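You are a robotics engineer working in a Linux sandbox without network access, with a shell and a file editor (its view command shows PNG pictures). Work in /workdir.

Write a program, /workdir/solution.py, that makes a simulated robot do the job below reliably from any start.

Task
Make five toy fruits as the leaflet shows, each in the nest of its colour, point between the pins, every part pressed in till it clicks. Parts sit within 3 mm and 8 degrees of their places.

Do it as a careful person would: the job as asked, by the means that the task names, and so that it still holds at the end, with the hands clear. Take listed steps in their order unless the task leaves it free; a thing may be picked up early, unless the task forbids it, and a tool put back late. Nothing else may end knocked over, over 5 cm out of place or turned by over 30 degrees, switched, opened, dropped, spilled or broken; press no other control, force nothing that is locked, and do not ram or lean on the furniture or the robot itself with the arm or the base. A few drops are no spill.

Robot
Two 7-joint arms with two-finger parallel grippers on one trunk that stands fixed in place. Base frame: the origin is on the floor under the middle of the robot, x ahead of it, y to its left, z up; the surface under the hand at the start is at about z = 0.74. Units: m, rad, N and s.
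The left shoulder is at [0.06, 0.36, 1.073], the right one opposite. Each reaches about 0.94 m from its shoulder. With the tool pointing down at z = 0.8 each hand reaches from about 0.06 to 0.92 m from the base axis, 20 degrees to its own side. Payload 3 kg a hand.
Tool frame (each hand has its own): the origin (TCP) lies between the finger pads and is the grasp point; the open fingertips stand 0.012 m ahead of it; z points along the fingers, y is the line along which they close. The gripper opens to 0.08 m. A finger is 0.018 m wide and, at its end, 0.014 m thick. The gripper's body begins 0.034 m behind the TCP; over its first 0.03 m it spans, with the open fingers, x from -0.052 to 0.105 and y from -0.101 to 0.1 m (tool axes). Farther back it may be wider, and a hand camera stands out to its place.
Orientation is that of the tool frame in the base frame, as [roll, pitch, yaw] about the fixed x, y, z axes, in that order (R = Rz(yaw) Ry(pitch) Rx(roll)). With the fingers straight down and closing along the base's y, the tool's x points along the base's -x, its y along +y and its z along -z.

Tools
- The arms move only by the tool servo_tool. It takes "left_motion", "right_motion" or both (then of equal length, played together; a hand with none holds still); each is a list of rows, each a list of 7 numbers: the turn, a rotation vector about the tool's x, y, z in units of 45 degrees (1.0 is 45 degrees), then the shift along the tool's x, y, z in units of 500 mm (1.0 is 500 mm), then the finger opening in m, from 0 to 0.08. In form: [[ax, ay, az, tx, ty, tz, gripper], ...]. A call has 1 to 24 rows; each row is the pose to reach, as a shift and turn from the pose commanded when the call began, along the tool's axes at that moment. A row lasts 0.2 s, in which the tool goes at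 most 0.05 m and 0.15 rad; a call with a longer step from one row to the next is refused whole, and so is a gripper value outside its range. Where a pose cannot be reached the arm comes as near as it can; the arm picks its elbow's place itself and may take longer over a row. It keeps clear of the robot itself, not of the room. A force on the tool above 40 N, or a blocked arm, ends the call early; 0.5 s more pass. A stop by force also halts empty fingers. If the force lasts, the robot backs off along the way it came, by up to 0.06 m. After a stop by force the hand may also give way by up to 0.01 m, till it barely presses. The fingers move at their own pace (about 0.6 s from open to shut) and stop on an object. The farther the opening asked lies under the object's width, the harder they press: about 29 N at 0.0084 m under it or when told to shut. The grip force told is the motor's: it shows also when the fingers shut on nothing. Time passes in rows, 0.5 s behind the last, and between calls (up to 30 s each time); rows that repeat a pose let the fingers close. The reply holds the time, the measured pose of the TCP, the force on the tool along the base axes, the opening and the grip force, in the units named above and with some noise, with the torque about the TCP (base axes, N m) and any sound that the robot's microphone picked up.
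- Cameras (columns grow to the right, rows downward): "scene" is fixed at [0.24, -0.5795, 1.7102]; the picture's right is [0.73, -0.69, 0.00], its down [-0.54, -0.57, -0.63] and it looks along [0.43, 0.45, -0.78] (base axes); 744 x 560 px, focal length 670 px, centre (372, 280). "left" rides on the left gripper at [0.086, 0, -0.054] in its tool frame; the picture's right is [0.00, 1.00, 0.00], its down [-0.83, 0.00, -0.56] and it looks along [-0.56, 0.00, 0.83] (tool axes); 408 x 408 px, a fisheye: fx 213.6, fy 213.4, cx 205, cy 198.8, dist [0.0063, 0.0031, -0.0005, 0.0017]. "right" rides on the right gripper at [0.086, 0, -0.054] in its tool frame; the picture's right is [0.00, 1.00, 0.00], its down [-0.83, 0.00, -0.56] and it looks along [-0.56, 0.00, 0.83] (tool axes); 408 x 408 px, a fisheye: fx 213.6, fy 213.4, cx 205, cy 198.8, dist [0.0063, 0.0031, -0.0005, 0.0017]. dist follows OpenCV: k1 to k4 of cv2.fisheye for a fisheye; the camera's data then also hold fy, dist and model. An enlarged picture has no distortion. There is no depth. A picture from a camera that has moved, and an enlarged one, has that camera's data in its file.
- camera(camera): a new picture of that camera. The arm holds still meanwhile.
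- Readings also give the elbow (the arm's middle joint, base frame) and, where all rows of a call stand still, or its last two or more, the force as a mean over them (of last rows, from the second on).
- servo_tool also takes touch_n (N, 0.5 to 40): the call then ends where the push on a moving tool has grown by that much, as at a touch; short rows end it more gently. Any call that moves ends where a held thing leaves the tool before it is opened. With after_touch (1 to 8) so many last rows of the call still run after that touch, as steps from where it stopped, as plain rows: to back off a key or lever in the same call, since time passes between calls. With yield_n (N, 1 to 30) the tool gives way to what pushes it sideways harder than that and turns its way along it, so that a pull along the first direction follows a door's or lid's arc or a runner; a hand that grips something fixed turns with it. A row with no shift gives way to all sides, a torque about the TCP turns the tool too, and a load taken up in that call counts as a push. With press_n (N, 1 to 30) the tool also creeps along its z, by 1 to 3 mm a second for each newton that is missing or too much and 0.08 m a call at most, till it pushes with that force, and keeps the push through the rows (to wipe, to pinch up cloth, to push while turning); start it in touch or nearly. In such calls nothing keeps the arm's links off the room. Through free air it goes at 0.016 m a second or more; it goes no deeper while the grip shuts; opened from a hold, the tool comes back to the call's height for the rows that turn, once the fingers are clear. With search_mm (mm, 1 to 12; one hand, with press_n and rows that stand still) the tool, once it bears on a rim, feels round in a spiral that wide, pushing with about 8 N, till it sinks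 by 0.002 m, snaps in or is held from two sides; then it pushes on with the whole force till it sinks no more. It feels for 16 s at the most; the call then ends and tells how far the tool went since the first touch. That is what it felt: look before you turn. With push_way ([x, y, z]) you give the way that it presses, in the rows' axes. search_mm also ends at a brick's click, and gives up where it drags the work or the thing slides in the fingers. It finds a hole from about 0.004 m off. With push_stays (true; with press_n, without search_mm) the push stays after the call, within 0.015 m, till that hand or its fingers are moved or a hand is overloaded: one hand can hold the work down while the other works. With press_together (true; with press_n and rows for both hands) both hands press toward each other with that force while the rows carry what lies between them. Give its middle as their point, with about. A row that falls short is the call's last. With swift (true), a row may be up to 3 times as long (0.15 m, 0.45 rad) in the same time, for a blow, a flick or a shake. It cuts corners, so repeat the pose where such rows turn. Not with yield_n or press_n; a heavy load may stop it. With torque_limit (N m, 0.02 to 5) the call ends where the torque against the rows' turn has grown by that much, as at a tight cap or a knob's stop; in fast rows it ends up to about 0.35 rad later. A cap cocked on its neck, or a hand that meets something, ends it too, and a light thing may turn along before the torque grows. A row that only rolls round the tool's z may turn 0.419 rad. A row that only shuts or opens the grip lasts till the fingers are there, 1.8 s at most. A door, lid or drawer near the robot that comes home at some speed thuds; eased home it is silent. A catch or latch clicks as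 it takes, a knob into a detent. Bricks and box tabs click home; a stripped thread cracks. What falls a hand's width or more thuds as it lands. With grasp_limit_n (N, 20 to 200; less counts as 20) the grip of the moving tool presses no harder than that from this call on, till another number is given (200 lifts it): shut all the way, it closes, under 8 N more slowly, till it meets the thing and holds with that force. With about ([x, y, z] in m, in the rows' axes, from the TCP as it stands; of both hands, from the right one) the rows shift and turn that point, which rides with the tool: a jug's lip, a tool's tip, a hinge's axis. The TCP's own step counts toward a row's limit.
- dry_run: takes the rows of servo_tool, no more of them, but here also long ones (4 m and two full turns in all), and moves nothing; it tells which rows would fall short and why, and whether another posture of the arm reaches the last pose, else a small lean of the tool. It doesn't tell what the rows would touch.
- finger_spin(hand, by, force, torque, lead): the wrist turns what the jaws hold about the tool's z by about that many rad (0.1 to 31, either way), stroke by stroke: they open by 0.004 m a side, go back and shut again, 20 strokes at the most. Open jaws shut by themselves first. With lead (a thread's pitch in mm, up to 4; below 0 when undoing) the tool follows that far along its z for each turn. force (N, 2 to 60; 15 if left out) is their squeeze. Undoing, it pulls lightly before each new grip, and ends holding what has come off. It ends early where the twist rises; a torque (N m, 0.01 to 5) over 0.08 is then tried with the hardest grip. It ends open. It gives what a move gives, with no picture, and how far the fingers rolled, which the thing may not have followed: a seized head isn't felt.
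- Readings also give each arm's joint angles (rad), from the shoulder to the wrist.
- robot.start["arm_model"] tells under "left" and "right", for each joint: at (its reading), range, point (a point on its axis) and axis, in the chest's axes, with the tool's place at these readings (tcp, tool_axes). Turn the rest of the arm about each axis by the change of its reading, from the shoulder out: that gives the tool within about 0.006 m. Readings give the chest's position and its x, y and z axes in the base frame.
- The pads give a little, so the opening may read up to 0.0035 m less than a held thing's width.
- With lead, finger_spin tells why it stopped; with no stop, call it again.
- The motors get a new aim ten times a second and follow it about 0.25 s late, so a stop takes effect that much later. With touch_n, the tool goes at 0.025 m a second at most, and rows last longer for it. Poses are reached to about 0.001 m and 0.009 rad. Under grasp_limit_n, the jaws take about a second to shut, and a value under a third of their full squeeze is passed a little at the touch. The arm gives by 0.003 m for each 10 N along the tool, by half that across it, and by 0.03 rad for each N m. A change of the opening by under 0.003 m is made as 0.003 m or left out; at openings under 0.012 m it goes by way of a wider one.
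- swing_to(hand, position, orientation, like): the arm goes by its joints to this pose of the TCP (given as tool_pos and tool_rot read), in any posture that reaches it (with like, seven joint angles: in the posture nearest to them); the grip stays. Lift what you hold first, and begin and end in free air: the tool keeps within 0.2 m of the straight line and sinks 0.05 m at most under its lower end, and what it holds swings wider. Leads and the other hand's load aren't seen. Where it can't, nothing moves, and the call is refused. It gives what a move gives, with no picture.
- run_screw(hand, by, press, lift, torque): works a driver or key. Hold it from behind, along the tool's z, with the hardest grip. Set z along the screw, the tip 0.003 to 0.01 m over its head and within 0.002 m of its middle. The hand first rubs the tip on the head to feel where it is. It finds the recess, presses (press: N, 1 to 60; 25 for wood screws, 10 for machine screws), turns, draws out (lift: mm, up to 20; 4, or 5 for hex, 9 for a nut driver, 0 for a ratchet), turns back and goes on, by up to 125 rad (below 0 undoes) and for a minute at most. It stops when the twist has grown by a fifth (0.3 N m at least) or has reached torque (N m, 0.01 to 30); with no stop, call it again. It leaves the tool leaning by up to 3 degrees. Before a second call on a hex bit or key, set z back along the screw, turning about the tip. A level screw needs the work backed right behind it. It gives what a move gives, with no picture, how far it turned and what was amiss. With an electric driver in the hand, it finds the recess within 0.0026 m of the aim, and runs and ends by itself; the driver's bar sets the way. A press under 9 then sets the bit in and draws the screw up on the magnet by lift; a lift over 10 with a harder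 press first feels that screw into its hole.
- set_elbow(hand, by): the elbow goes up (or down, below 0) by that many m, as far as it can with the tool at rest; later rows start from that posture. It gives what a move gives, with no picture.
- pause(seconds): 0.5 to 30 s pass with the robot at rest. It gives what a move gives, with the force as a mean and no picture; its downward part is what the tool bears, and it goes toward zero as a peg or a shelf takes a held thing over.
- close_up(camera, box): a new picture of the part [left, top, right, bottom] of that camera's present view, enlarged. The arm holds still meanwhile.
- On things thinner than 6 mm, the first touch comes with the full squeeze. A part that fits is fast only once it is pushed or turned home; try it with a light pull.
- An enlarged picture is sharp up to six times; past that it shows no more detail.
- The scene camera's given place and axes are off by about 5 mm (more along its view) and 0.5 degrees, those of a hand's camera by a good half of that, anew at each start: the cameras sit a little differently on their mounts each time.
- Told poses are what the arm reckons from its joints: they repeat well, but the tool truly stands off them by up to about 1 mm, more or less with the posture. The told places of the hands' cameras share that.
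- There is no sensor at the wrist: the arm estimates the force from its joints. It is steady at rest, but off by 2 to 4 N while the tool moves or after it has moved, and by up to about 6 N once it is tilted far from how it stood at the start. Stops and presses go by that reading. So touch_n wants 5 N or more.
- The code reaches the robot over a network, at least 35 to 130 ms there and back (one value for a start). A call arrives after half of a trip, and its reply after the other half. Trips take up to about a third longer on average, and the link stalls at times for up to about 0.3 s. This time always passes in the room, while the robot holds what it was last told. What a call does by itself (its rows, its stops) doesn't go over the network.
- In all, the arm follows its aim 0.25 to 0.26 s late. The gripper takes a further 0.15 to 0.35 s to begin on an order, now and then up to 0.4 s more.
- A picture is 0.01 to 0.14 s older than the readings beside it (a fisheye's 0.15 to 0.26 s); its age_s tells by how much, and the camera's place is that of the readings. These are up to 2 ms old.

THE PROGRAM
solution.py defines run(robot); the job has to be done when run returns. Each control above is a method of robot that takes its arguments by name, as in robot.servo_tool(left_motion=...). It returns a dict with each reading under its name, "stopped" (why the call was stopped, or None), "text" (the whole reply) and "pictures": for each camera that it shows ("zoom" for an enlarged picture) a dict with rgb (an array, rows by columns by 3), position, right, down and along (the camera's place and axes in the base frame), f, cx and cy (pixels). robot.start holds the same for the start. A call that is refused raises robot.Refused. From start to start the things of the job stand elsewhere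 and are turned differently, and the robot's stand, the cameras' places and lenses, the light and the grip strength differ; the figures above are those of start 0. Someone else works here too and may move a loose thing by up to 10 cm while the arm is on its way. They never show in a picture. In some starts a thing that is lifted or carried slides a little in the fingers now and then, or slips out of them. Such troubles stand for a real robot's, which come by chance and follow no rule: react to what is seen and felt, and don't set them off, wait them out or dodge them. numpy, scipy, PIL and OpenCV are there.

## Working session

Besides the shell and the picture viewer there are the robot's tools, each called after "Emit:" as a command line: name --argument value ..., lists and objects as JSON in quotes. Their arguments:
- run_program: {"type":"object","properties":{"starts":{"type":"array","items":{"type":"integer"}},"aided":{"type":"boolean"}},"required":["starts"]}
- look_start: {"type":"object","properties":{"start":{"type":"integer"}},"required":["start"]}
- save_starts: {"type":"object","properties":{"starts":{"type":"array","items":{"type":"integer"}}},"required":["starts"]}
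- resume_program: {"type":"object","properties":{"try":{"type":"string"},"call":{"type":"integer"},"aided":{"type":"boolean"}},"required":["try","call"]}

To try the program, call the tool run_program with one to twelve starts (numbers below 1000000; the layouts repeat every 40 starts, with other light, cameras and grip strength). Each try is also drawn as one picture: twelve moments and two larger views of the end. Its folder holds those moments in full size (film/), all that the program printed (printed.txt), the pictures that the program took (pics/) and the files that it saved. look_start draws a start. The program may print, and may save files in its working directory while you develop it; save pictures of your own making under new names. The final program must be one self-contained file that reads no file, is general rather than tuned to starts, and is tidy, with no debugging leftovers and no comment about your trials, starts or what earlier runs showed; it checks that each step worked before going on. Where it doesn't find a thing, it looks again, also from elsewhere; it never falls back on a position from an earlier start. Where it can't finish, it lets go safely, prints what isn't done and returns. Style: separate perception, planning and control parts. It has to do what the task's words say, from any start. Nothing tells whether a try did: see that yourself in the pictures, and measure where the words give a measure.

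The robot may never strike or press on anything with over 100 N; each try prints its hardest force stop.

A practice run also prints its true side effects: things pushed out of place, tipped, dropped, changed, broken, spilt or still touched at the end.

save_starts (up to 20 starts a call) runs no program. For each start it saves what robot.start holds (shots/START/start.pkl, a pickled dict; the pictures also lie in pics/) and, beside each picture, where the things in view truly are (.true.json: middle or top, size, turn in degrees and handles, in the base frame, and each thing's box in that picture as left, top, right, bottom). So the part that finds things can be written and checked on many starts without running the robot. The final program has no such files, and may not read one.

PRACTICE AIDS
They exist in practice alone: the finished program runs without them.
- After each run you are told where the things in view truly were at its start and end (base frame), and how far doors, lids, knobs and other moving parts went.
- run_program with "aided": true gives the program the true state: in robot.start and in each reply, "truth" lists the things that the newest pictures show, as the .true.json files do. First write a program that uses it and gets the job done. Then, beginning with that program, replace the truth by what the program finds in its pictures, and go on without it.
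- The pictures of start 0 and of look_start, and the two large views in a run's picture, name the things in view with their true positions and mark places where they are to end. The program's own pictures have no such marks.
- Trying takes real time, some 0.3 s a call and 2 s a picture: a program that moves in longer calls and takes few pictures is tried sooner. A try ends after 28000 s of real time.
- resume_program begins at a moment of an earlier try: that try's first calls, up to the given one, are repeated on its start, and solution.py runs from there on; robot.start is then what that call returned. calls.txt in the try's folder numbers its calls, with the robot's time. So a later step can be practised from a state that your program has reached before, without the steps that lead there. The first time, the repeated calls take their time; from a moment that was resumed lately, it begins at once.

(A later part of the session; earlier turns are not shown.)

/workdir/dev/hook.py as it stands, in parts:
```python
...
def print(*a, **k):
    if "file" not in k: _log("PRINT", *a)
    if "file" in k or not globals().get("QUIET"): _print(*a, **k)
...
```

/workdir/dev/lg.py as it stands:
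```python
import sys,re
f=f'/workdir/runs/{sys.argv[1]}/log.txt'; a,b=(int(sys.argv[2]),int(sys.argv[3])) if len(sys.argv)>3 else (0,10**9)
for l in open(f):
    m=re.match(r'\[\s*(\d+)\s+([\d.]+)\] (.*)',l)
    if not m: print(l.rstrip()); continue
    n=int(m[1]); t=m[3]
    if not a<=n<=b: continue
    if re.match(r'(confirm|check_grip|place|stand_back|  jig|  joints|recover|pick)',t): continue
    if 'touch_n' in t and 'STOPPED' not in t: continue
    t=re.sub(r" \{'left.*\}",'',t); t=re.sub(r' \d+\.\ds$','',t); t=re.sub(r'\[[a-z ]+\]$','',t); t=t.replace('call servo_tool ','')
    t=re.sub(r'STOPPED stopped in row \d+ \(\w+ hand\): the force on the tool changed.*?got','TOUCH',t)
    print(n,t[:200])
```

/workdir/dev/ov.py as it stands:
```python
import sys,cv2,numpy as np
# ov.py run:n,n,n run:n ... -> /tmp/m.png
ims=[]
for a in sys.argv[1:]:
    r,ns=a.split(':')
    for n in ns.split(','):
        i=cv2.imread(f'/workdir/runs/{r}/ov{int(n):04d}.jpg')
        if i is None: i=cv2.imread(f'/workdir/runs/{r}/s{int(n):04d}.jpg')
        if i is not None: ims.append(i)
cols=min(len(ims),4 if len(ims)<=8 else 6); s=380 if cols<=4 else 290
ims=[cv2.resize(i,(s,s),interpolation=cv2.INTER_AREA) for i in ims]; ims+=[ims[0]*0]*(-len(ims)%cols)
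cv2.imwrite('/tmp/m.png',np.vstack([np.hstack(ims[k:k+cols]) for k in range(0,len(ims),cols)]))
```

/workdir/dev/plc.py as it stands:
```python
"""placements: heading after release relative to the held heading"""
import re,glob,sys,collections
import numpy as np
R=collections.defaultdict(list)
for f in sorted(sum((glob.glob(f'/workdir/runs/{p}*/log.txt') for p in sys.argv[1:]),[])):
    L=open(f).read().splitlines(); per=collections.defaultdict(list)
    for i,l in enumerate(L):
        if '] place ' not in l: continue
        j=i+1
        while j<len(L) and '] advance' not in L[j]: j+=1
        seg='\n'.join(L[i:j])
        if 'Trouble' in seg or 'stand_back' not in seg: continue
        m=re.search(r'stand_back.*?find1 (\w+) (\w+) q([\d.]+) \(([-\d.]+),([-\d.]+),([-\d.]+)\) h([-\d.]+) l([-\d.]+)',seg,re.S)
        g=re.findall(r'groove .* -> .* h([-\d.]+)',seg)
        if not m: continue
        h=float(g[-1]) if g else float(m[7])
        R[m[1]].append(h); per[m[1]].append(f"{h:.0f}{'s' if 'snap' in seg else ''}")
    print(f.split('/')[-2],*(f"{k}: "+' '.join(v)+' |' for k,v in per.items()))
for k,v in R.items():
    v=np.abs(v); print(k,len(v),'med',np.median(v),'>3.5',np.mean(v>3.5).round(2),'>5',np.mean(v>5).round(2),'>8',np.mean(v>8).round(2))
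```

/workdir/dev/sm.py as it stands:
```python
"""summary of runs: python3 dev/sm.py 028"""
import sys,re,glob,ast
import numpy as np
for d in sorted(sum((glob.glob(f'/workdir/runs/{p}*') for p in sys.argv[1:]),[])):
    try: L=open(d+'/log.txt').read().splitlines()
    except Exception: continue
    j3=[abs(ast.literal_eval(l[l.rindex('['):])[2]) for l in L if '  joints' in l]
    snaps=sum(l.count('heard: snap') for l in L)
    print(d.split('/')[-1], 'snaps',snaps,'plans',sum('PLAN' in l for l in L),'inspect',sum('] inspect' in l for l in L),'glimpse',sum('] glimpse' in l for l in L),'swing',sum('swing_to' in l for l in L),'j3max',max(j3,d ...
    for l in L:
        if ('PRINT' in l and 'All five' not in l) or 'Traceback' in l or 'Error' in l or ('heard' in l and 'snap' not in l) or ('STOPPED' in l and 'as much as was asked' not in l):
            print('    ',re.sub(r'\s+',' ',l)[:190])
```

Emit:
run_program --starts '[133,138,320,321,322,323,324,325,326,327,331,333]'

```text
start 133: the program ran to its end; ended at 840 s after 550 calls; force stops 0; side effects: none; picture: runs/084_start133/film.png
truly, at the start (base frame, m): orange back shell middle [0.612, 0.117, 0.752], turned -42.0 degrees; dark leaf sprig middle [0.845, -0.081, 0.758], turned -88.0 degrees; orange face shell middle [0.701, -0.487, 0.768], turned -90.0 degrees; yellow back shell middle [0.749, 0.102, 0.752], turned -82.0 degrees; dark leaf sprig middle [0.842, -0.141, 0.758], turned -99.0 degrees; yellow face shell middle [0.77, -0.49, 0.768], turned -35.0 degrees; red back shell middle [0.64, 0.063, 0.752], turned 3.0 degrees; dark leaf sprig middle [0.84, -0.204, 0.758], turned -90.0 degrees; red face shell middle [0.64, -0.505, 0.768], turned -60.0 degrees; purple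 back shell middle [0.713, 0.157, 0.752], turned 93.0 degrees; dark leaf sprig middle [0.837, -0.267, 0.758], turned -84.0 degrees; purple face shell middle [0.673, -0.564, 0.768], turned -120.0 degrees; green back shell middle [0.68, 0.106, 0.752], turned -127.0 degrees; dark leaf sprig middle [0.834, -0.328, 0.758], turned -95.0 degrees; green face shell middle [0.734, -0.541, 0.768], turned -55.0 degrees; small steel tray middle [0.676, 0.107, 0.747], turned 23.0 degrees
truly, at the end (base frame, m): orange back shell middle [0.678, -0.06, 0.762], turned -90.0 degrees; dark leaf sprig middle [0.655, -0.06, 0.771], turned -90.0 degrees; orange face shell middle [0.678, -0.06, 0.78], turned -90.0 degrees; yellow back shell middle [0.678, -0.122, 0.762], turned -90.0 degrees; dark leaf sprig middle [0.655, -0.122, 0.771], turned -90.0 degrees; yellow face shell middle [0.678, -0.122, 0.78], turned -87.0 degrees; dark leaf sprig middle [0.655, -0.184, 0.771], turned -90.0 degrees; red face shell middle [0.678, -0.184, 0.78], turned -90.0 degrees; purple back shell middle [0.678, -0.246, 0.762], turned -90.0 degrees; dark leaf sprig middle [0.655, -0.246, 0.771], turned -90.0 degrees; purple face shell middle [0.678, -0.246, 0.78], turned -90.0 degrees; green back shell middle [0.678, -0.308, 0.762], turned -91.0 degrees; dark leaf sprig middle [0.655, -0.308, 0.771], turned -91.0 degrees; green face shell middle [0.678, -0.308, 0.78], turned -91.0 degrees; peg board middle [0.706, -0.516, 0.756], turned -70.0 degrees; blender jug middle [0.615, 0.7, 0.776], turned -90.0 degrees
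All five fruits are made.
calls 550 time 840.2 elbow -0.4171 48

start 138: the program ran to its end; ended at 1019 s after 631 calls; force stops 0; side effects: none; picture: runs/084_start138/film.png
truly, at the start (base frame, m): orange back shell middle [0.493, 0.231, 0.752], turned -30.0 degrees; dark leaf sprig middle [0.745, 0.089, 0.758], turned -86.0 degrees; orange face shell middle [0.649, -0.315, 0.768], turned -141.0 degrees; yellow back shell middle [0.629, 0.245, 0.752], turned -70.0 degrees; dark leaf sprig middle [0.745, 0.029, 0.758], turned -97.0 degrees; yellow face shell middle [0.689, -0.371, 0.768], turned -86.0 degrees; red back shell middle [0.531, 0.183, 0.752], turned 15.0 degrees; dark leaf sprig middle [0.745, -0.034, 0.758], turned -88.0 degrees; red face shell middle [0.597, -0.279, 0.768], turned -111.0 degrees; purple back shell middle [0.583, 0.29, 0.752], turned 105.0 degrees; dark leaf sprig middle [0.745, -0.097, 0.758], turned -82.0 degrees; purple face shell middle [0.571, -0.341, 0.768], turned -171.0 degrees; green back shell middle [0.562, 0.235, 0.752], turned -115.0 degrees; dark leaf sprig middle [0.745, -0.158, 0.758], turned -93.0 degrees; green face shell middle [0.627, -0.374, 0.768], turned -106.0 degrees; sprig rest middle [0.745, -0.034, 0.748], turned -90.0 degrees
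truly, at the end (base frame, m): orange back shell middle [0.628, 0.09, 0.762], turned -90.0 degrees; dark leaf sprig middle [0.605, 0.09, 0.771], turned -90.0 degrees; orange face shell middle [0.628, 0.09, 0.78], turned -90.0 degrees; yellow back shell middle [0.628, 0.028, 0.762], turned -90.0 degrees; dark leaf sprig middle [0.605, 0.028, 0.771], turned -90.0 degrees; yellow face shell middle [0.628, 0.028, 0.78], turned -90.0 degrees; red back shell middle [0.628, -0.034, 0.762], turned -97.0 degrees; dark leaf sprig middle [0.605, -0.032, 0.771], turned -93.0 degrees; red face shell middle [0.628, -0.034, 0.78], turned -94.0 degrees; purple back shell middle [0.628, -0.096, 0.762], turned -90.0 degrees; dark leaf sprig middle [0.605, -0.096, 0.771], turned -90.0 degrees; purple face shell middle [0.628, -0.096, 0.78], turned -90.0 degrees; green back shell middle [0.628, -0.158, 0.762], turned -90.0 degrees; dark leaf sprig middle [0.605, -0.158, 0.771], turned -89.0 degrees; green face shell middle [0.628, -0.158, 0.78], turned -89.0 degrees; peg board middle [0.63, -0.337, 0.756], turned -121.0 degrees
Trouble: the purple back shell slipped out of the fingers
All five fruits are made.
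calls 631 time 1019.2 elbow -0.4341 219

start 320: the program ran to its end; ended at 1049 s after 657 calls; force stops 0; side effects: none; picture: runs/084_start320/film.png
truly, at the start (base frame, m): orange back shell middle [0.614, 0.143, 0.752], turned -50.0 degrees; dark leaf sprig middle [0.813, -0.034, 0.758], turned -76.0 degrees; orange face shell middle [0.836, -0.474, 0.768], turned -118.0 degrees; yellow back shell middle [0.747, 0.11, 0.752], turned -90.0 degrees; dark leaf sprig middle [0.823, -0.094, 0.758], turned -87.0 degrees; yellow face shell middle [0.896, -0.51, 0.768], turned -63.0 degrees; red back shell middle [0.633, 0.086, 0.752], turned -5.0 degrees; dark leaf sprig middle [0.834, -0.156, 0.758], turned -78.0 degrees; red face shell middle [0.774, -0.461, 0.768], turned -88.0 degrees; purple back shell middle [0.719, 0.169, 0.752], turned 85.0 degrees; dark leaf sprig middle [0.844, -0.218, 0.758], turned -72.0 degrees; purple face shell middle [0.775, -0.529, 0.768], turned -148.0 degrees; green back shell middle [0.68, 0.123, 0.752], turned -135.0 degrees; dark leaf sprig middle [0.854, -0.278, 0.758], turned -83.0 degrees; green face shell middle [0.84, -0.537, 0.768], turned -83.0 degrees; sprig rest middle [0.833, -0.156, 0.748], turned -80.0 degrees
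truly, at the end (base frame, m): orange back shell middle [0.728, -0.06, 0.762], turned -90.0 degrees; dark leaf sprig middle [0.705, -0.06, 0.771], turned -90.0 degrees; orange face shell middle [0.728, -0.06, 0.78], turned -90.0 degrees; yellow back shell middle [0.728, -0.122, 0.762], turned -89.0 degrees; dark leaf sprig middle [0.705, -0.122, 0.771], turned -90.0 degrees; yellow face shell middle [0.728, -0.122, 0.78], turned -89.0 degrees; red back shell middle [0.728, -0.184, 0.762], turned -90.0 degrees; dark leaf sprig middle [0.705, -0.184, 0.771], turned -91.0 degrees; red face shell middle [0.728, -0.184, 0.78], turned -91.0 degrees; purple back shell middle [0.728, -0.246, 0.762], turned -89.0 degrees; dark leaf sprig middle [0.705, -0.246, 0.771], turned -90.0 degrees; purple face shell middle [0.728, -0.246, 0.78], turned -90.0 degrees; green back shell middle [0.728, -0.308, 0.762], turned -88.0 degrees; dark leaf sprig middle [0.705, -0.309, 0.771], turned -88.0 degrees; green face shell middle [0.728, -0.308, 0.78], turned -89.0 degrees; blender jug middle [0.665, 0.7, 0.776], turned -90.0 degrees
Trouble: the right arm stopped in row 5 (right hand): the held thing left the tool; the commanded pose is now the measured one
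Trouble: the right arm fell short
All five fruits are made.
calls 657 time 1049.1 elbow -0.492 497

start 321: the program ran to its end; ended at 843 s after 533 calls; force stops 0; side effects: none; picture: runs/084_start321/film.png
truly, at the start (base frame, m): orange back shell middle [0.621, 0.127, 0.752], turned -55.0 degrees; dark leaf sprig middle [0.763, -0.051, 0.758], turned -80.0 degrees; orange face shell middle [0.778, -0.445, 0.768], turned -122.0 degrees; yellow back shell middle [0.751, 0.082, 0.752], turned -95.0 degrees; dark leaf sprig middle [0.769, -0.111, 0.758], turned -91.0 degrees; yellow face shell middle [0.834, -0.484, 0.768], turned -67.0 degrees; red back shell middle [0.636, 0.068, 0.752], turned -10.0 degrees; dark leaf sprig middle [0.776, -0.174, 0.758], turned -82.0 degrees; red face shell middle [0.716, -0.428, 0.768], turned -92.0 degrees; purple back shell middle [0.729, 0.143, 0.752], turned 80.0 degrees; dark leaf sprig middle [0.782, -0.236, 0.758], turned -76.0 degrees; purple face shell middle [0.713, -0.496, 0.768], turned -152.0 degrees; green back shell middle [0.685, 0.102, 0.752], turned -140.0 degrees; dark leaf sprig middle [0.788, -0.296, 0.758], turned -87.0 degrees; green face shell middle [0.777, -0.508, 0.768], turned -87.0 degrees; small steel tray middle [0.681, 0.104, 0.747], turned 10.0 degrees
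truly, at the end (base frame, m): orange back shell middle [0.678, -0.06, 0.762], turned -90.0 degrees; dark leaf sprig middle [0.655, -0.06, 0.771], turned -92.0 degrees; orange face shell middle [0.678, -0.06, 0.78], turned -90.0 degrees; yellow back shell middle [0.678, -0.122, 0.762], turned -90.0 degrees; dark leaf sprig middle [0.655, -0.122, 0.771], turned -90.0 degrees; yellow face shell middle [0.678, -0.122, 0.78], turned -90.0 degrees; dark leaf sprig middle [0.655, -0.184, 0.771], turned -92.0 degrees; red face shell middle [0.678, -0.184, 0.78], turned -91.0 degrees; purple back shell middle [0.678, -0.246, 0.762], turned -90.0 degrees; dark leaf sprig middle [0.655, -0.246, 0.771], turned -91.0 degrees; purple face shell middle [0.678, -0.246, 0.78], turned -90.0 degrees; green back shell middle [0.678, -0.308, 0.762], turned -90.0 degrees; dark leaf sprig middle [0.655, -0.308, 0.771], turned -90.0 degrees; green face shell middle [0.678, -0.308, 0.78], turned -90.0 degrees; blender jug middle [0.615, 0.7, 0.776], turned -90.0 degrees; peg board middle [0.767, -0.472, 0.756], turned -102.0 degrees
All five fruits are made.
calls 533 time 842.9 elbow -0.416 47

start 322: the program ran to its end; ended at 926 s after 574 calls; force stops 0; side effects: none; picture: runs/084_start322/film.png
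truly, at the start (base frame, m): orange back shell middle [0.733, 0.192, 0.752], turned -66.0 degrees; dark leaf sprig middle [0.766, 0.026, 0.758], turned -80.0 degrees; orange face shell middle [0.644, -0.43, 0.768], turned -115.0 degrees; yellow back shell middle [0.852, 0.123, 0.752], turned -106.0 degrees; dark leaf sprig middle [0.772, -0.034, 0.758], turned -91.0 degrees; yellow face shell middle [0.705, -0.462, 0.768], turned -60.0 degrees; red back shell middle [0.736, 0.131, 0.752], turned -21.0 degrees; dark leaf sprig middle [0.779, -0.097, 0.758], turned -82.0 degrees; red face shell middle [0.58, -0.421, 0.768], turned -85.0 degrees; purple back shell middle [0.841, 0.187, 0.752], turned 69.0 degrees; dark leaf sprig middle [0.786, -0.159, 0.758], turned -76.0 degrees; purple face shell middle [0.586, -0.489, 0.768], turned -145.0 degrees; green back shell middle [0.791, 0.154, 0.752], turned -151.0 degrees; dark leaf sprig middle [0.792, -0.22, 0.758], turned -87.0 degrees; green face shell middle [0.651, -0.493, 0.768], turned -80.0 degrees; sprig rest middle [0.779, -0.097, 0.748], turned -84.0 degrees
truly, at the end (base frame, m): orange back shell middle [0.678, -0.01, 0.762], turned -90.0 degrees; dark leaf sprig middle [0.655, -0.01, 0.771], turned -90.0 degrees; orange face shell middle [0.678, -0.01, 0.78], turned -89.0 degrees; yellow back shell middle [0.678, -0.072, 0.762], turned -93.0 degrees; dark leaf sprig middle [0.655, -0.071, 0.771], turned -93.0 degrees; yellow face shell middle [0.678, -0.072, 0.78], turned -92.0 degrees; red back shell middle [0.678, -0.134, 0.762], turned -90.0 degrees; dark leaf sprig middle [0.655, -0.134, 0.771], turned -92.0 degrees; red face shell middle [0.678, -0.134, 0.78], turned -91.0 degrees; purple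 back shell middle [0.678, -0.196, 0.762], turned -90.0 degrees; dark leaf sprig middle [0.655, -0.196, 0.771], turned -90.0 degrees; purple face shell middle [0.678, -0.196, 0.78], turned -87.0 degrees; green back shell middle [0.678, -0.258, 0.762], turned -90.0 degrees; dark leaf sprig middle [0.655, -0.258, 0.771], turned -92.0 degrees; green face shell middle [0.678, -0.258, 0.78], turned -91.0 degrees; peg board middle [0.636, -0.458, 0.756], turned -95.0 degrees
All five fruits are made.
calls 574 time 925.8 elbow -0.427 162

start 323: the program ran to its end; ended at 981 s after 643 calls; force stops 0; side effects: none; picture: runs/084_start323/film.png
truly, at the start (base frame, m): orange back shell middle [0.657, 0.139, 0.752], turned -70.0 degrees; dark leaf sprig middle [0.778, -0.061, 0.758], turned -87.0 degrees; orange face shell middle [0.831, -0.408, 0.768], turned -97.0 degrees; yellow back shell middle [0.771, 0.064, 0.752], turned -110.0 degrees; dark leaf sprig middle [0.777, -0.122, 0.758], turned -98.0 degrees; yellow face shell middle [0.899, -0.42, 0.768], turned -42.0 degrees; red back shell middle [0.656, 0.079, 0.752], turned -25.0 degrees; dark leaf sprig middle [0.775, -0.185, 0.758], turned -89.0 degrees; red face shell middle [0.768, -0.418, 0.768], turned -67.0 degrees; purple back shell middle [0.765, 0.128, 0.752], turned 65.0 degrees; dark leaf sprig middle [0.774, -0.248, 0.758], turned -83.0 degrees; purple face shell middle [0.794, -0.481, 0.768], turned -127.0 degrees; green back shell middle [0.712, 0.099, 0.752], turned -155.0 degrees; dark leaf sprig middle [0.772, -0.308, 0.758], turned -94.0 degrees; green face shell middle [0.857, -0.466, 0.768], turned -62.0 degrees; small steel tray middle [0.709, 0.102, 0.747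], turned -5.0 degrees
truly, at the end (base frame, m): orange back shell middle [0.678, -0.06, 0.762], turned -90.0 degrees; dark leaf sprig middle [0.655, -0.06, 0.771], turned -91.0 degrees; orange face shell middle [0.678, -0.06, 0.78], turned -90.0 degrees; yellow back shell middle [0.678, -0.122, 0.762], turned -90.0 degrees; dark leaf sprig middle [0.655, -0.122, 0.771], turned -90.0 degrees; yellow face shell middle [0.678, -0.122, 0.78], turned -91.0 degrees; red back shell middle [0.678, -0.184, 0.762], turned -90.0 degrees; dark leaf sprig middle [0.655, -0.184, 0.771], turned -93.0 degrees; red face shell middle [0.678, -0.184, 0.78], turned -91.0 degrees; purple back shell middle [0.678, -0.246, 0.762], turned -90.0 degrees; dark leaf sprig middle [0.655, -0.246, 0.771], turned -91.0 degrees; purple face shell middle [0.678, -0.246, 0.78], turned -90.0 degrees; green back shell middle [0.678, -0.308, 0.762], turned -90.0 degrees; dark leaf sprig middle [0.655, -0.308, 0.771], turned -91.0 degrees; green face shell middle [0.678, -0.308, 0.78], turned -91.0 degrees; blender jug middle [0.615, 0.7, 0.776], turned -90.0 degrees
Trouble: the green back shell has shifted in the fingers
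All five fruits are made.
calls 643 time 980.8 elbow -0.4331 270

start 324: the program ran to its end; ended at 3832 s after 2310 calls; force stops 1, the hardest at 48 N; side effects: none; picture: runs/084_start324/film.png
truly, at the start (base frame, m): orange back shell middle [0.645, 0.177, 0.752], turned -78.0 degrees; dark leaf sprig middle [0.783, -0.041, 0.758], turned -88.0 degrees; orange face shell middle [0.621, -0.379, 0.768], turned -134.0 degrees; yellow back shell middle [0.747, 0.086, 0.752], turned -118.0 degrees; dark leaf sprig middle [0.782, -0.101, 0.758], turned -99.0 degrees; yellow face shell middle [0.668, -0.43, 0.768], turned -79.0 degrees; red back shell middle [0.636, 0.117, 0.752], turned -33.0 degrees; dark leaf sprig middle [0.78, -0.164, 0.758], turned -90.0 degrees; red face shell middle [0.564, -0.35, 0.768], turned -104.0 degrees; purple back shell middle [0.75, 0.151, 0.752], turned 57.0 degrees; dark leaf sprig middle [0.778, -0.227, 0.758], turned -84.0 degrees; purple face shell middle [0.547, -0.416, 0.768], turned -164.0 degrees; green back shell middle [0.694, 0.129, 0.752], turned -163.0 degrees; dark leaf sprig middle [0.776, -0.288, 0.758], turned -95.0 degrees; green face shell middle [0.607, -0.441, 0.768], turned -99.0 degrees; sprig rest middle [0.78, -0.164, 0.748], turned -92.0 degrees
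truly, at the end (base frame, m): orange back shell middle [0.678, -0.01, 0.762], turned -90.0 degrees; dark leaf sprig middle [0.655, -0.01, 0.771], turned -90.0 degrees; orange face shell middle [0.678, -0.01, 0.78], turned -90.0 degrees; yellow back shell middle [0.678, -0.072, 0.762], turned -90.0 degrees; dark leaf sprig middle [0.655, -0.072, 0.771], turned -90.0 degrees; yellow face shell middle [0.678, -0.072, 0.78], turned -90.0 degrees; red back shell middle [0.576, -0.095, 0.75], turned -62.0 degrees; dark leaf sprig middle [0.554, -0.108, 0.753], turned -61.0 degrees; red face shell middle [0.576, -0.104, 0.765], turned -66.0 degrees; purple back shell middle [0.678, -0.196, 0.762], turned -90.0 degrees; dark leaf sprig middle [0.655, -0.196, 0.771], turned -90.0 degrees; purple face shell middle [0.678, -0.196, 0.78], turned -90.0 degrees; green back shell middle [0.678, -0.258, 0.762], turned -90.0 degrees; dark leaf sprig middle [0.655, -0.258, 0.771], turned -90.0 degrees; green face shell middle [0.678, -0.258, 0.78], turned -90.0 degrees; peg board middle [0.605, -0.404, 0.756], turned -114.0 degrees
Trouble: the left arm stopped in row 4 (left hand): the held thing left the tool; the commanded pose is now the measured one
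Trouble: the green back shell has shifted in the fingers
Trouble: a joint popped as the red face shell was lifted
Trouble: the sprig has shifted in the fingers
Trouble: the fingers missed the sprig
Trouble: the fingers missed the sprig
Trouble: the fingers missed the sprig
Trouble: the fingers missed the sprig
Trouble: the fingers missed the sprig
Trouble: the fingers missed the sprig
Trouble: the fingers missed the sprig
Trouble: the fingers missed the sprig
Trouble: the fingers missed the sprig
Trouble: the fingers missed the sprig
Trouble: the fingers missed the sprig
Trouble: the right arm fell short
Trouble: the fingers missed the sprig
Trouble: the fingers missed the sprig
Not done: red sprig, red face
calls 2310 time 3831.7 elbow -0.5339 1768

start 325: the program ran to its end; ended at 768 s after 508 calls; force stops 0; side effects: none; picture: runs/084_start325/film.png
truly, at the start (base frame, m): orange back shell middle [0.515, 0.118, 0.752], turned -35.0 degrees; dark leaf sprig middle [0.788, -0.04, 0.758], turned -75.0 degrees; orange face shell middle [0.733, -0.412, 0.768], turned -94.0 degrees; yellow back shell middle [0.652, 0.122, 0.752], turned -75.0 degrees; dark leaf sprig middle [0.8, -0.099, 0.758], turned -86.0 degrees; yellow face shell middle [0.802, -0.42, 0.768], turned -39.0 degrees; red back shell middle [0.549, 0.069, 0.752], turned 10.0 degrees; dark leaf sprig middle [0.813, -0.161, 0.758], turned -77.0 degrees; red face shell middle [0.671, -0.426, 0.768], turned -64.0 degrees; purple back shell middle [0.609, 0.171, 0.752], turned 100.0 degrees; dark leaf sprig middle [0.825, -0.223, 0.758], turned -71.0 degrees; purple face shell middle [0.7, -0.487, 0.768], turned -124.0 degrees; green back shell middle [0.584, 0.117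, 0.752], turned -120.0 degrees; dark leaf sprig middle [0.837, -0.282, 0.758], turned -82.0 degrees; green face shell middle [0.762, -0.468, 0.768], turned -59.0 degrees; sprig rest middle [0.813, -0.161, 0.748], turned -79.0 degrees
truly, at the end (base frame, m): orange back shell middle [0.678, -0.01, 0.762], turned -90.0 degrees; dark leaf sprig middle [0.655, -0.01, 0.771], turned -88.0 degrees; orange face shell middle [0.678, -0.01, 0.78], turned -90.0 degrees; yellow back shell middle [0.678, -0.072, 0.762], turned -90.0 degrees; dark leaf sprig middle [0.655, -0.072, 0.771], turned -91.0 degrees; yellow face shell middle [0.678, -0.072, 0.78], turned -90.0 degrees; red back shell middle [0.678, -0.134, 0.762], turned -89.0 degrees; dark leaf sprig middle [0.655, -0.134, 0.771], turned -89.0 degrees; red face shell middle [0.678, -0.134, 0.78], turned -90.0 degrees; purple back shell middle [0.678, -0.196, 0.762], turned -90.0 degrees; dark leaf sprig middle [0.655, -0.196, 0.771], turned -91.0 degrees; purple face shell middle [0.678, -0.196, 0.78], turned -90.0 degrees; green back shell middle [0.678, -0.258, 0.762], turned -90.0 degrees; dark leaf sprig middle [0.655, -0.258, 0.771], turned -90.0 degrees; green face shell middle [0.678, -0.258, 0.78], turned -90.0 degrees; peg board middle [0.737, -0.441, 0.756], turned -74.0 degrees
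All five fruits are made.
calls 508 time 767.6 elbow -0.4171 484

start 326: the program ran to its end; ended at 1195 s after 718 calls; force stops 0; side effects: none; picture: runs/084_start326/film.png
truly, at the start (base frame, m): orange back shell middle [0.555, 0.185, 0.752], turned -35.0 degrees; dark leaf sprig middle [0.729, -0.034, 0.758], turned -84.0 degrees; orange face shell middle [0.698, -0.387, 0.768], turned -122.0 degrees; yellow back shell middle [0.692, 0.186, 0.752], turned -75.0 degrees; dark leaf sprig middle [0.731, -0.094, 0.758], turned -95.0 degrees; yellow face shell middle [0.755, -0.427, 0.768], turned -67.0 degrees; red back shell middle [0.588, 0.134, 0.752], turned 10.0 degrees; dark leaf sprig middle [0.734, -0.157, 0.758], turned -86.0 degrees; red face shell middle [0.637, -0.369, 0.768], turned -92.0 degrees; purple back shell middle [0.65, 0.236, 0.752], turned 100.0 degrees; dark leaf sprig middle [0.736, -0.22, 0.758], turned -80.0 degrees; purple face shell middle [0.633, -0.437, 0.768], turned -152.0 degrees; green back shell middle [0.623, 0.182, 0.752], turned -120.0 degrees; dark leaf sprig middle [0.739, -0.281, 0.758], turned -91.0 degrees; green face shell middle [0.697, -0.45, 0.768], turned -87.0 degrees; sprig rest middle [0.734, -0.157, 0.748], turned -88.0 degrees
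truly, at the end (base frame, m): orange back shell middle [0.628, -0.01, 0.762], turned -90.0 degrees; dark leaf sprig middle [0.605, -0.01, 0.771], turned -89.0 degrees; orange face shell middle [0.628, -0.01, 0.78], turned -89.0 degrees; yellow back shell middle [0.628, -0.072, 0.762], turned -90.0 degrees; dark leaf sprig middle [0.605, -0.072, 0.771], turned -91.0 degrees; yellow face shell middle [0.628, -0.072, 0.78], turned -89.0 degrees; red back shell middle [0.628, -0.134, 0.762], turned -90.0 degrees; dark leaf sprig middle [0.605, -0.134, 0.771], turned -89.0 degrees; red face shell middle [0.628, -0.134, 0.78], turned -90.0 degrees; purple back shell middle [0.628, -0.196, 0.762], turned -90.0 degrees; dark leaf sprig middle [0.605, -0.196, 0.771], turned -88.0 degrees; purple face shell middle [0.628, -0.196, 0.78], turned -90.0 degrees; green back shell middle [0.628, -0.258, 0.762], turned -90.0 degrees; dark leaf sprig middle [0.605, -0.258, 0.771], turned -90.0 degrees; green face shell middle [0.628, -0.258, 0.78], turned -91.0 degrees; peg board middle [0.687, -0.414, 0.756], turned -102.0 degrees
Trouble: the fingers missed the sprig
Trouble: the sprig slipped out of the fingers
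All five fruits are made.
calls 718 time 1194.6 elbow -0.462 332

start 327: the program ran to its end; ended at 797 s after 513 calls; force stops 0; side effects: none; picture: runs/084_start327/film.png
truly, at the start (base frame, m): orange back shell middle [0.506, 0.132, 0.752], turned -79.0 degrees; dark leaf sprig middle [0.779, -0.048, 0.758], turned -93.0 degrees; orange face shell middle [0.632, -0.484, 0.768], turned -130.0 degrees; yellow back shell middle [0.607, 0.039, 0.752], turned -119.0 degrees; dark leaf sprig middle [0.771, -0.108, 0.758], turned -104.0 degrees; yellow face shell middle [0.683, -0.531, 0.768], turned -75.0 degrees; red back shell middle [0.496, 0.072, 0.752], turned -34.0 degrees; dark leaf sprig middle [0.763, -0.171, 0.758], turned -95.0 degrees; red face shell middle [0.573, -0.459, 0.768], turned -100.0 degrees; purple back shell middle [0.611, 0.104, 0.752], turned 56.0 degrees; dark leaf sprig middle [0.755, -0.233, 0.758], turned -89.0 degrees; purple face shell middle [0.561, -0.526, 0.768], turned -160.0 degrees; green back shell middle [0.554, 0.083, 0.752], turned -164.0 degrees; dark leaf sprig middle [0.747, -0.293, 0.758], turned -100.0 degrees; green face shell middle [0.622, -0.546, 0.768], turned -95.0 degrees; small steel tray middle [0.552, 0.087, 0.747], turned -14.0 degrees
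truly, at the end (base frame, m): orange back shell middle [0.628, -0.11, 0.762], turned -89.0 degrees; dark leaf sprig middle [0.605, -0.11, 0.771], turned -88.0 degrees; orange face shell middle [0.628, -0.11, 0.78], turned -89.0 degrees; yellow back shell middle [0.628, -0.172, 0.762], turned -90.0 degrees; dark leaf sprig middle [0.605, -0.172, 0.771], turned -90.0 degrees; yellow face shell middle [0.628, -0.172, 0.78], turned -90.0 degrees; red back shell middle [0.628, -0.234, 0.762], turned -90.0 degrees; dark leaf sprig middle [0.605, -0.234, 0.771], turned -91.0 degrees; red face shell middle [0.628, -0.234, 0.78], turned -91.0 degrees; dark leaf sprig middle [0.605, -0.296, 0.771], turned -92.0 degrees; purple face shell middle [0.628, -0.296, 0.78], turned -91.0 degrees; green back shell middle [0.628, -0.358, 0.762], turned -90.0 degrees; dark leaf sprig middle [0.605, -0.358, 0.771], turned -90.0 degrees; green face shell middle [0.628, -0.358, 0.78], turned -90.0 degrees; peg board middle [0.618, -0.509, 0.756], turned -110.0 degrees; blender jug middle [0.565, 0.65, 0.776], turned -90.0 degrees
All five fruits are made.
calls 513 time 797.0 elbow -0.4471 245

start 331: the program ran to its end; ended at 853 s after 559 calls; force stops 0; side effects: none; picture: runs/084_start331/film.png
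truly, at the start (base frame, m): orange back shell middle [0.569, 0.256, 0.752], turned -34.0 degrees; dark leaf sprig middle [0.759, 0.019, 0.758], turned -87.0 degrees; orange face shell middle [0.731, -0.35, 0.768], turned -97.0 degrees; yellow back shell middle [0.706, 0.26, 0.752], turned -74.0 degrees; dark leaf sprig middle [0.759, -0.042, 0.758], turned -98.0 degrees; yellow face shell middle [0.799, -0.362, 0.768], turned -42.0 degrees; red back shell middle [0.604, 0.206, 0.752], turned 11.0 degrees; dark leaf sprig middle [0.758, -0.105, 0.758], turned -89.0 degrees; red face shell middle [0.668, -0.361, 0.768], turned -67.0 degrees; purple back shell middle [0.664, 0.309, 0.752], turned 101.0 degrees; dark leaf sprig middle [0.757, -0.168, 0.758], turned -83.0 degrees; purple face shell middle [0.694, -0.424, 0.768], turned -127.0 degrees; green back shell middle [0.638, 0.255, 0.752], turned -119.0 degrees; dark leaf sprig middle [0.757, -0.228, 0.758], turned -94.0 degrees; green face shell middle [0.757, -0.408, 0.768], turned -62.0 degrees; sprig rest middle [0.758, -0.105, 0.748], turned -91.0 degrees
truly, at the end (base frame, m): orange back shell middle [0.678, 0.04, 0.762], turned -90.0 degrees; dark leaf sprig middle [0.655, 0.04, 0.771], turned -90.0 degrees; orange face shell middle [0.678, 0.04, 0.78], turned -90.0 degrees; yellow back shell middle [0.678, -0.022, 0.762], turned -89.0 degrees; dark leaf sprig middle [0.655, -0.022, 0.771], turned -89.0 degrees; yellow face shell middle [0.678, -0.022, 0.78], turned -90.0 degrees; red back shell middle [0.678, -0.084, 0.762], turned -90.0 degrees; dark leaf sprig middle [0.655, -0.084, 0.771], turned -90.0 degrees; red face shell middle [0.678, -0.084, 0.78], turned -91.0 degrees; purple back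 shell middle [0.678, -0.146, 0.762], turned -88.0 degrees; dark leaf sprig middle [0.655, -0.146, 0.771], turned -92.0 degrees; purple face shell middle [0.678, -0.146, 0.78], turned -89.0 degrees; green back shell middle [0.678, -0.208, 0.762], turned -85.0 degrees; dark leaf sprig middle [0.655, -0.209, 0.771], turned -88.0 degrees; green face shell middle [0.678, -0.208, 0.78], turned -88.0 degrees; small steel tray middle [0.634, 0.255, 0.747], turned 31.0 degrees
All five fruits are made.
calls 559 time 853.1 elbow -0.468 223

start 333: the program ran to its end; ended at 802 s after 524 calls; force stops 0; side effects: none; picture: runs/084_start333/film.png
truly, at the start (base frame, m): orange back shell middle [0.612, 0.117, 0.752], turned -42.0 degrees; dark leaf sprig middle [0.845, -0.081, 0.758], turned -88.0 degrees; orange face shell middle [0.701, -0.487, 0.768], turned -90.0 degrees; yellow back shell middle [0.749, 0.102, 0.752], turned -82.0 degrees; dark leaf sprig middle [0.842, -0.141, 0.758], turned -99.0 degrees; yellow face shell middle [0.77, -0.49, 0.768], turned -35.0 degrees; red back shell middle [0.64, 0.063, 0.752], turned 3.0 degrees; dark leaf sprig middle [0.84, -0.204, 0.758], turned -90.0 degrees; red face shell middle [0.64, -0.505, 0.768], turned -60.0 degrees; purple back shell middle [0.713, 0.157, 0.752], turned 93.0 degrees; dark leaf sprig middle [0.837, -0.267, 0.758], turned -84.0 degrees; purple face shell middle [0.673, -0.564, 0.768], turned -120.0 degrees; green back shell middle [0.68, 0.106, 0.752], turned -127.0 degrees; dark leaf sprig middle [0.834, -0.328, 0.758], turned -95.0 degrees; green face shell middle [0.734, -0.541, 0.768], turned -55.0 degrees; sprig rest middle [0.84, -0.204, 0.748], turned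 -92.0 degrees
truly, at the end (base frame, m): orange back shell middle [0.678, -0.06, 0.762], turned -90.0 degrees; dark leaf sprig middle [0.655, -0.06, 0.771], turned -89.0 degrees; orange face shell middle [0.678, -0.06, 0.78], turned -90.0 degrees; yellow back shell middle [0.678, -0.122, 0.762], turned -90.0 degrees; dark leaf sprig middle [0.655, -0.122, 0.771], turned -88.0 degrees; yellow face shell middle [0.678, -0.122, 0.78], turned -89.0 degrees; red back shell middle [0.678, -0.184, 0.762], turned -90.0 degrees; dark leaf sprig middle [0.655, -0.184, 0.771], turned -91.0 degrees; red face shell middle [0.678, -0.184, 0.78], turned -90.0 degrees; purple back shell middle [0.678, -0.246, 0.762], turned -90.0 degrees; dark leaf sprig middle [0.655, -0.246, 0.771], turned -89.0 degrees; purple face shell middle [0.678, -0.246, 0.78], turned -90.0 degrees; green back shell middle [0.678, -0.308, 0.762], turned -90.0 degrees; dark leaf sprig middle [0.655, -0.308, 0.771], turned -90.0 degrees; green face shell middle [0.678, -0.308, 0.78], turned -90.0 degrees; peg board middle [0.706, -0.516, 0.756], turned -70.0 degrees
All five fruits are made.
calls 524 time 801.6 elbow -0.4232 508
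```

```bash
cd /workdir; python3 dev/sm.py 084 | cut -c1-190 | grep -v "missed the sprig" | head -40; python3 dev/plc.py 084; n=$(grep -n "popped as" runs/084_start324/log.txt | head -1 | sed -E 's/.*\[ *([0-9]+) .*/\1/'); echo $n; python3 dev/lg.py 084_start324 $((n-60)) $((n+45)) | cut -c1-200
```

```text
084_start133 snaps 15 plans 15 inspect 0 glimpse 3 swing 0 j3max 0.414 [ 550  840.2] END cpu 48.809434039
084_start138 snaps 15 plans 18 inspect 3 glimpse 4 swing 5 j3max 0.492 [ 631 1019.2] END cpu 87.225793168
     [ 233 345.8] call servo_tool {} STOPPED stopped in row 16 (left hand): the held thing left the tool; the commanded pose is now the measured one [] [1.1, 1.2, -1.6] [0.5804, -0.0961, 0.8
     [ 233 345.8] PRINT Trouble: the purple back shell slipped out of the fingers
084_start320 snaps 15 plans 17 inspect 3 glimpse 7 swing 0 j3max 0.592 [ 657 1049.1] END cpu 81.379299853
     [ 240 360.2] call servo_tool {} STOPPED stopped in row 5 (right hand): the held thing left the tool; the commanded pose is now the measured one [] [3.0, -0.2, -0.6] [0.7011, -0.2371, 0.
     [ 240 360.2] PRINT Trouble: the right arm stopped in row 5 (right hand): the held thing left the tool; the commanded pose is now the measured one
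     [ 518 791.5] PRINT Trouble: the right arm fell short
084_start321 snaps 15 plans 16 inspect 1 glimpse 2 swing 0 j3max 0.478 [ 533  842.9] END cpu 51.968085414
084_start322 snaps 15 plans 17 inspect 1 glimpse 2 swing 0 j3max 0.721 [ 574  925.8] END cpu 58.141973498
084_start323 snaps 15 plans 20 inspect 0 glimpse 2 swing 0 j3max 0.628 [ 643  980.8] END cpu 54.545350339
     [ 272 409.9] PRINT Trouble: the green back shell has shifted in the fingers
084_start324 snaps 15 plans 48 inspect 53 glimpse 92 swing 11 j3max 2.346 [2310 3831.7] END cpu 549.204999522
     [ 169 241.1] call servo_tool {} STOPPED stopped in row 4 (left hand): the held thing left the tool; the commanded pose is now the measured one [] [-0.6, 0.3, 0.5] [0.6737, -0.073, 0.805
     [ 169 241.1] PRINT Trouble: the left arm stopped in row 4 (left hand): the held thing left the tool; the commanded pose is now the measured one
     [ 317 507.0] PRINT Trouble: the green back shell has shifted in the fingers
     [ 553 906.6] call servo_tool {} ['heard: pop'] [-0.3, -0.8, 0.3] [0.6754, -0.1381, 0.8158] 0.0331
     [ 553 906.6] PRINT Trouble: a joint popped as the red face shell was lifted
     [ 642 1047.6] PRINT Trouble: the sprig has shifted in the fingers
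     [2006 3307.6] PRINT Trouble: the right arm fell short
     [2137 3512.5] call servo_tool {} STOPPED stopped in row 1 (right hand): the force on the tool passed its limit at 48 N (the readings are from after the stop); the commanded pose is now 
     [2308 3820.6] PRINT Not done: red sprig, red face
084_start325 snaps 15 plans 15 inspect 0 glimpse 2 swing 0 j3max 0.553 [ 508  767.6] END cpu 46.926868101
084_start326 snaps 15 plans 21 inspect 4 glimpse 4 swing 4 j3max 0.555 [ 718 1194.6] END cpu 89.637408427
     [ 394 686.1] call swing_to {'hand': 'right', 'position': [0.5, -0.16186499999999998, 1.0], 'orientation': [3.141592653589793, 2.220446049250313e-16, 3.141592653589793], 'like': [0, 0, 0
     [ 395 690.0] PRINT Trouble: the sprig slipped out of the fingers
084_start327 snaps 15 plans 16 inspect 0 glimpse 2 swing 0 j3max 0.56 [ 513  797.0] END cpu 48.775810411
084_start331 snaps 15 plans 16 inspect 0 glimpse 2 swing 1 j3max 2.417 [ 559  853.1] END cpu 48.477665891
084_start333 snaps 15 plans 15 inspect 0 glimpse 3 swing 0 j3max 0.318 [ 524  801.6] END cpu 47.184887669
084_start133 back: -0s -0s -0s 0s -1s | sprig: -0 -0 -0 -1 -1 | face: 0s 2 -0 0 -1s |
084_start138 back: 0s 1s -7s -0s 0s | sprig: 0 -0 -3 0 2 | face: -0s -0s -4s -1s 0s |
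084_start320 back: -1s 1s -0s 0s 3s | sprig: 1 0 -1 0 2 | face: -0s 1s -1s -1 2 |
084_start321 back: -0s 0s 0s 0s -0s | sprig: -2 -0 -4 -2 -1 0 | face: -0s -0s -1s -0s -1s |
084_start322 back: 1s -2 -0s -0s 0s | sprig: 0 -2 -2 -0 -2 | face: 0s -2s -1 3 -1s |
084_start323 back: -1s 0s -1s -1s -1s | sprig: -2 -1 -4 -4 -2 -5 -11 -2 | face: -1s -0 -1s 0 -2 |
084_start324 back: -1s 0s 0s -0s 0s | sprig: 0 0 1 -1 0 | face: 0s 0s -7 0s -0s |
084_start325 back: 0s 0s 0s 0s 0s | sprig: 3 -0 0 -1 -0 | face: -0s -0s -1s -1 -1s |
084_start326 back: 0s 1s 0s 0s 0s | sprig: 1 -1 -1 2 2 4 0 | face: 1s 0s 0s 1s -2 |
084_start327 back: 0s -0s -0s -0s -0s | sprig: 2 -0 -1 -2 -0 | face: 0s -0s -0s 4 -1s -1s |
084_start331 back: 0s 1s -0s 2 4s | sprig: 1 1 -0 -5 -2 2 | face: -0s -0s -1 1s 1s |
084_start333 back: 1s 0s -0s -0s 0s | sprig: 2 2 -1 2 0 | face: 0s 0s -0s -0 -1s |
back 60 med 0.35 >3.5 0.03 >5 0.02 >8 0.0
sprig 67 med 0.8 >3.5 0.1 >5 0.04 >8 0.01
face 61 med 0.6 >3.5 0.05 >5 0.02 >8 0.0
553
494   find1 face yellow q0.94 (664.3,-430.7,760.0) h11.0 l1.1 
495   find1 face green q0.96 (603.3,-440.8,759.9) h-8.4 l3.5 
502   grip d[ 0.2  0.2 10.9] r[ -0.2 179.9   0. ] 0.0331
504   seat yellow q0.98 (675.2,-72.2,769.4) h0.1 l0.1 -> (674.9,-72.3,769.9) h0.4 l0.1 
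505   find1 face yellow q0.90 (675.7,-72.5,814.8) h-0.0 l0.2 
505   find1 face yellow q0.91 (675.2,-72.5,815.0) h0.1 l0.8 
505   held q0.90 d[ 1.  -0.3 -1. ] r[-0.  0.  0.]
505   slide d[ 1.  -0.3 -1. ] r[-0.  0.  0.] 0.0331
512    {'press_n': 16}  ['heard: snap'] [-3.6, -0.8, 15.0] [0.6747, -0.0724, 0.7825] 0.0331
517   find1 face yellow q1.00 (675.1,-72.3,770.6) h0.6 l0.1 
517   groove (675.1,-72.3,770.6) h0.6 l0.1 -> (675.1,-72.3,770.6) h0.1 l0.1 
517 advance face red
517 PLAN red face shell at (560.8,-349.6,759.1) h-15.3 l3.3: right TIP_HOLD az0 p0  -> seat cost 2 risk 2
519   find1 face red q0.91 (560.6,-349.2,759.2) h-13.6 l1.3 
520   find1 face purple q0.95 (546.1,-413.5,758.3) h-74.2 l0.4 
527   grip d[-0.3  0.1 10.9] r[  0.2 180.   -0.1] 0.0331
529   seat red q0.98 (675.1,-134.1,769.6) h0.1 l0.1 -> (675.1,-134.2,769.8) h0.2 l0.1 
530   find1 face red q0.85 (676.1,-134.2,817.4) h0.1 l0.3 
530   find1 face red q0.85 (676.2,-134.2,817.4) h0.2 l0.4 
530   held q0.85 d[ 0.5 -0.  -0.4] r[-0. -0.  0.]
530   slide d[ 0.5 -0.  -0.4] r[-0. -0.  0.] 0.0331
539    {'press_n': 16}  [] [-2.2, -4.2, 15.7] [0.6746, -0.1344, 0.7828] 0.0324
544   find1 face red q0.96 (676.3,-137.8,768.7) h23.2 l1.5 
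544   groove (676.3,-137.8,768.7) h23.2 l1.5 -> (676.3,-137.8,768.7) h-6.8 l1.5 
544 advance face red
544 PLAN red face shell at (676.3,-137.8,768.7) h-6.8 l1.5: right TIP_HOLD az0 p0  -> seat cost 1 risk 1
546   find1 face red q0.98 (675.3,-137.7,769.6) h17.4 l1.2 
546   groove (675.3,-137.7,769.6) h17.4 l1.2 -> (675.3,-137.7,769.6) h-8.6 l1.2 
553    {}  ['heard: pop'] [-0.3, -0.8, 0.3] [0.6754, -0.1381, 0.8158] 0.0331
553   grip d[-0.2  0.3 11. ] r[   0.5 -179.9    0.3] 0.0331
553 PRINT Trouble: a joint popped as the red face shell was lifted
554    call pause {'seconds': 1.5}  [] [-0.3, -0.8, 0.3] [0.6754, -0.138, 0.8158] 0.0331
554 set_down right
556    {'touch_n': 6} TOUCH [] [-1.2, 0.9, 0.4] [0.4907, 0.0168, 0.7676] 0.0331
560   find1 face red q0.66 (490.6,17.0,758.1) h5.5 l2.4 
560 press_home orange face shell orange
562   find1 face orange q1.00 (674.6,-10.2,771.1) h0.5 l0.1 
562   groove (674.6,-10.2,771.1) h0.5 l0.1 -> (674.6,-10.2,771.1) h0.0 l0.1 
568    {'press_n': 16}  [] [-7.6, -4.7, 15.8] [0.6744, -0.0097, 0.8] 0.0
569    {'press_n': 23}  [] [-10.9, -6.6, 23.0] [0.6744, -0.0095, 0.7999] 0.0
570    {'press_n': 30}  [] [-14.5, -8.9, 30.5] [0.6745, -0.0093, 0.7999] 0.0
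572 press_home yellow face shell yellow
575   find1 face yellow q0.96 (675.1,-72.1,770.9) h-1.3 l1.1 
575   groove (675.1,-72.1,770.9) h-1.3 l1.1 -> (675.1,-72.1,770.9) h0.2 l1.1 
581    {'press_n': 16}  [] [-9.4, -3.4, 16.1] [0.6743, -0.0717, 0.8] 0.0
582    {'press_n': 23}  [] [-12.6, -3.3, 22.0] [0.6743, -0.0715, 0.8] 0.0
583    {'press_n': 30}  [] [-13.5, -4.2, 28.9] [0.6743, -0.0714, 0.7999] 0.0
585 press_home sprig red
588   find1 sprig leaf q0.00 (655.1,-134.2,770.7) h0.0 l0.1 
588 advance sprig red
590 inspect sprig 
597 survey 
597 glimpse   
```

```bash
cd /workdir; python3 - <<'EOF'
from PIL import Image
import glob
fs=sorted(glob.glob('runs/084_start324/pics/5[2-6]*_zoom.png')); fs=[f for f in fs if 528<=int(f.split('/')[-1][:3])<=561]
print([f.split('/')[-1] for f in fs])
m=Image.new('RGB',(408*3,408*2))
for i,f in enumerate(fs[:6]): m.paste(Image.open(f).point(lambda v:min(255,int(v*1.3))),((i%3)*408,(i//3)*408))
m.save('/tmp/m.png')
EOF
sed -n 528,556p runs/084_start324/calls.txt | cut -c1-200; grep -n "snap\|pop" runs/084_start324/log.txt | cut -c1-120 | tail -7
```

```text
['531_zoom.png', '533_zoom.png', '544_zoom.png', '545_zoom.png', '555_zoom.png', '556_zoom.png']
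528 866.0 s servo_tool
529 866.1 s close_up
530 866.4 s close_up
531 868.2 s servo_tool
532 872.8 s servo_tool
533 874.1 s servo_tool
534 875.3 s servo_tool
535 876.5 s servo_tool
536 877.8 s servo_tool
537 879.0 s servo_tool
538 880.3 s servo_tool
539 882.9 s servo_tool
540 885.5 s servo_tool
541 887.0 s servo_tool
542 888.2 s servo_tool
543 889.9 s servo_tool
544 890.0 s close_up
545 893.0 s servo_tool
546 893.1 s close_up
547 895.1 s servo_tool
548 896.4 s servo_tool
549 897.6 s servo_tool
550 898.8 s servo_tool
551 903.5 s servo_tool
552 905.1 s servo_tool
553 906.6 s servo_tool
554 908.7 s pause
555 912.2 s servo_tool
556 914.2 s servo_tool
390:[ 489  795.8]    call servo_tool {'press_n': 16}  ['heard: snap'] [-7.1, -0.9, 17.4] [0.6586, -0.258, 0.7859] 0.0
410:[ 512  836.5]    call servo_tool {'press_n': 16}  ['heard: snap'] [-3.6, -0.8, 15.0] [0.6747, -0.0724, 0.7825] 0.033
449:[ 553  906.6]    call servo_tool {}  ['heard: pop'] [-0.3, -0.8, 0.3] [0.6754, -0.1381, 0.8158] 0.0331
451:[ 553  906.6] PRINT Trouble: a joint popped as the red face shell was lifted
876:[1507 2412.2]    call servo_tool {'press_n': 16}  ['heard: snap'] [-5.8, -1.4, 16.1] [0.6758, -0.1957, 0.7824] 0.033
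898:[1529 2451.4]    call servo_tool {'press_n': 16}  ['heard: snap'] [-10.4, -1.3, 15.8] [0.6749, -0.2582, 0.7826] 0.03
908:[1538 2473.8]    call servo_tool {}  ['heard: snap'] [-1.5, -0.2, 0.1] [0.5755, -0.1498, 0.7754] 0.0
```

View /tmp/m.png

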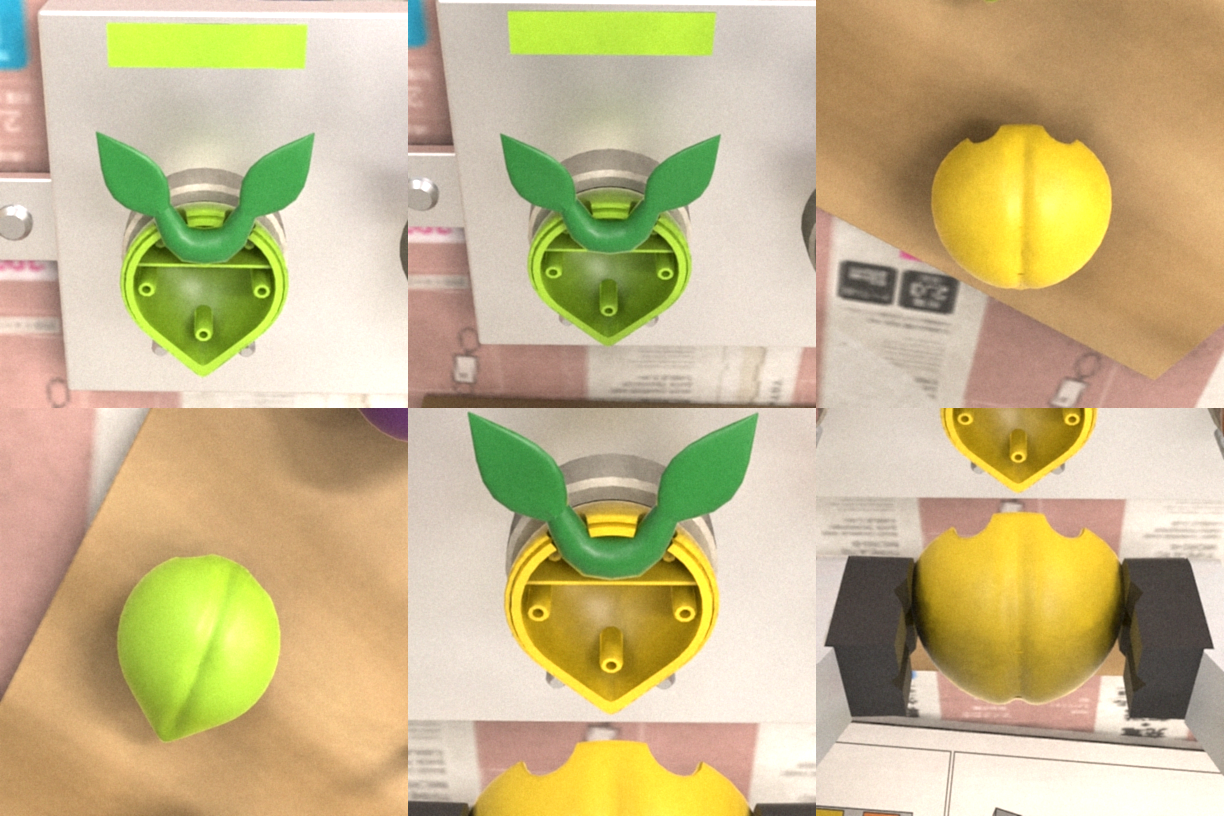

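```bash
cd /workdir; python3 dev/ov.py 084_start324:529,530,544,546,560,588
```

```text
(no output)
```

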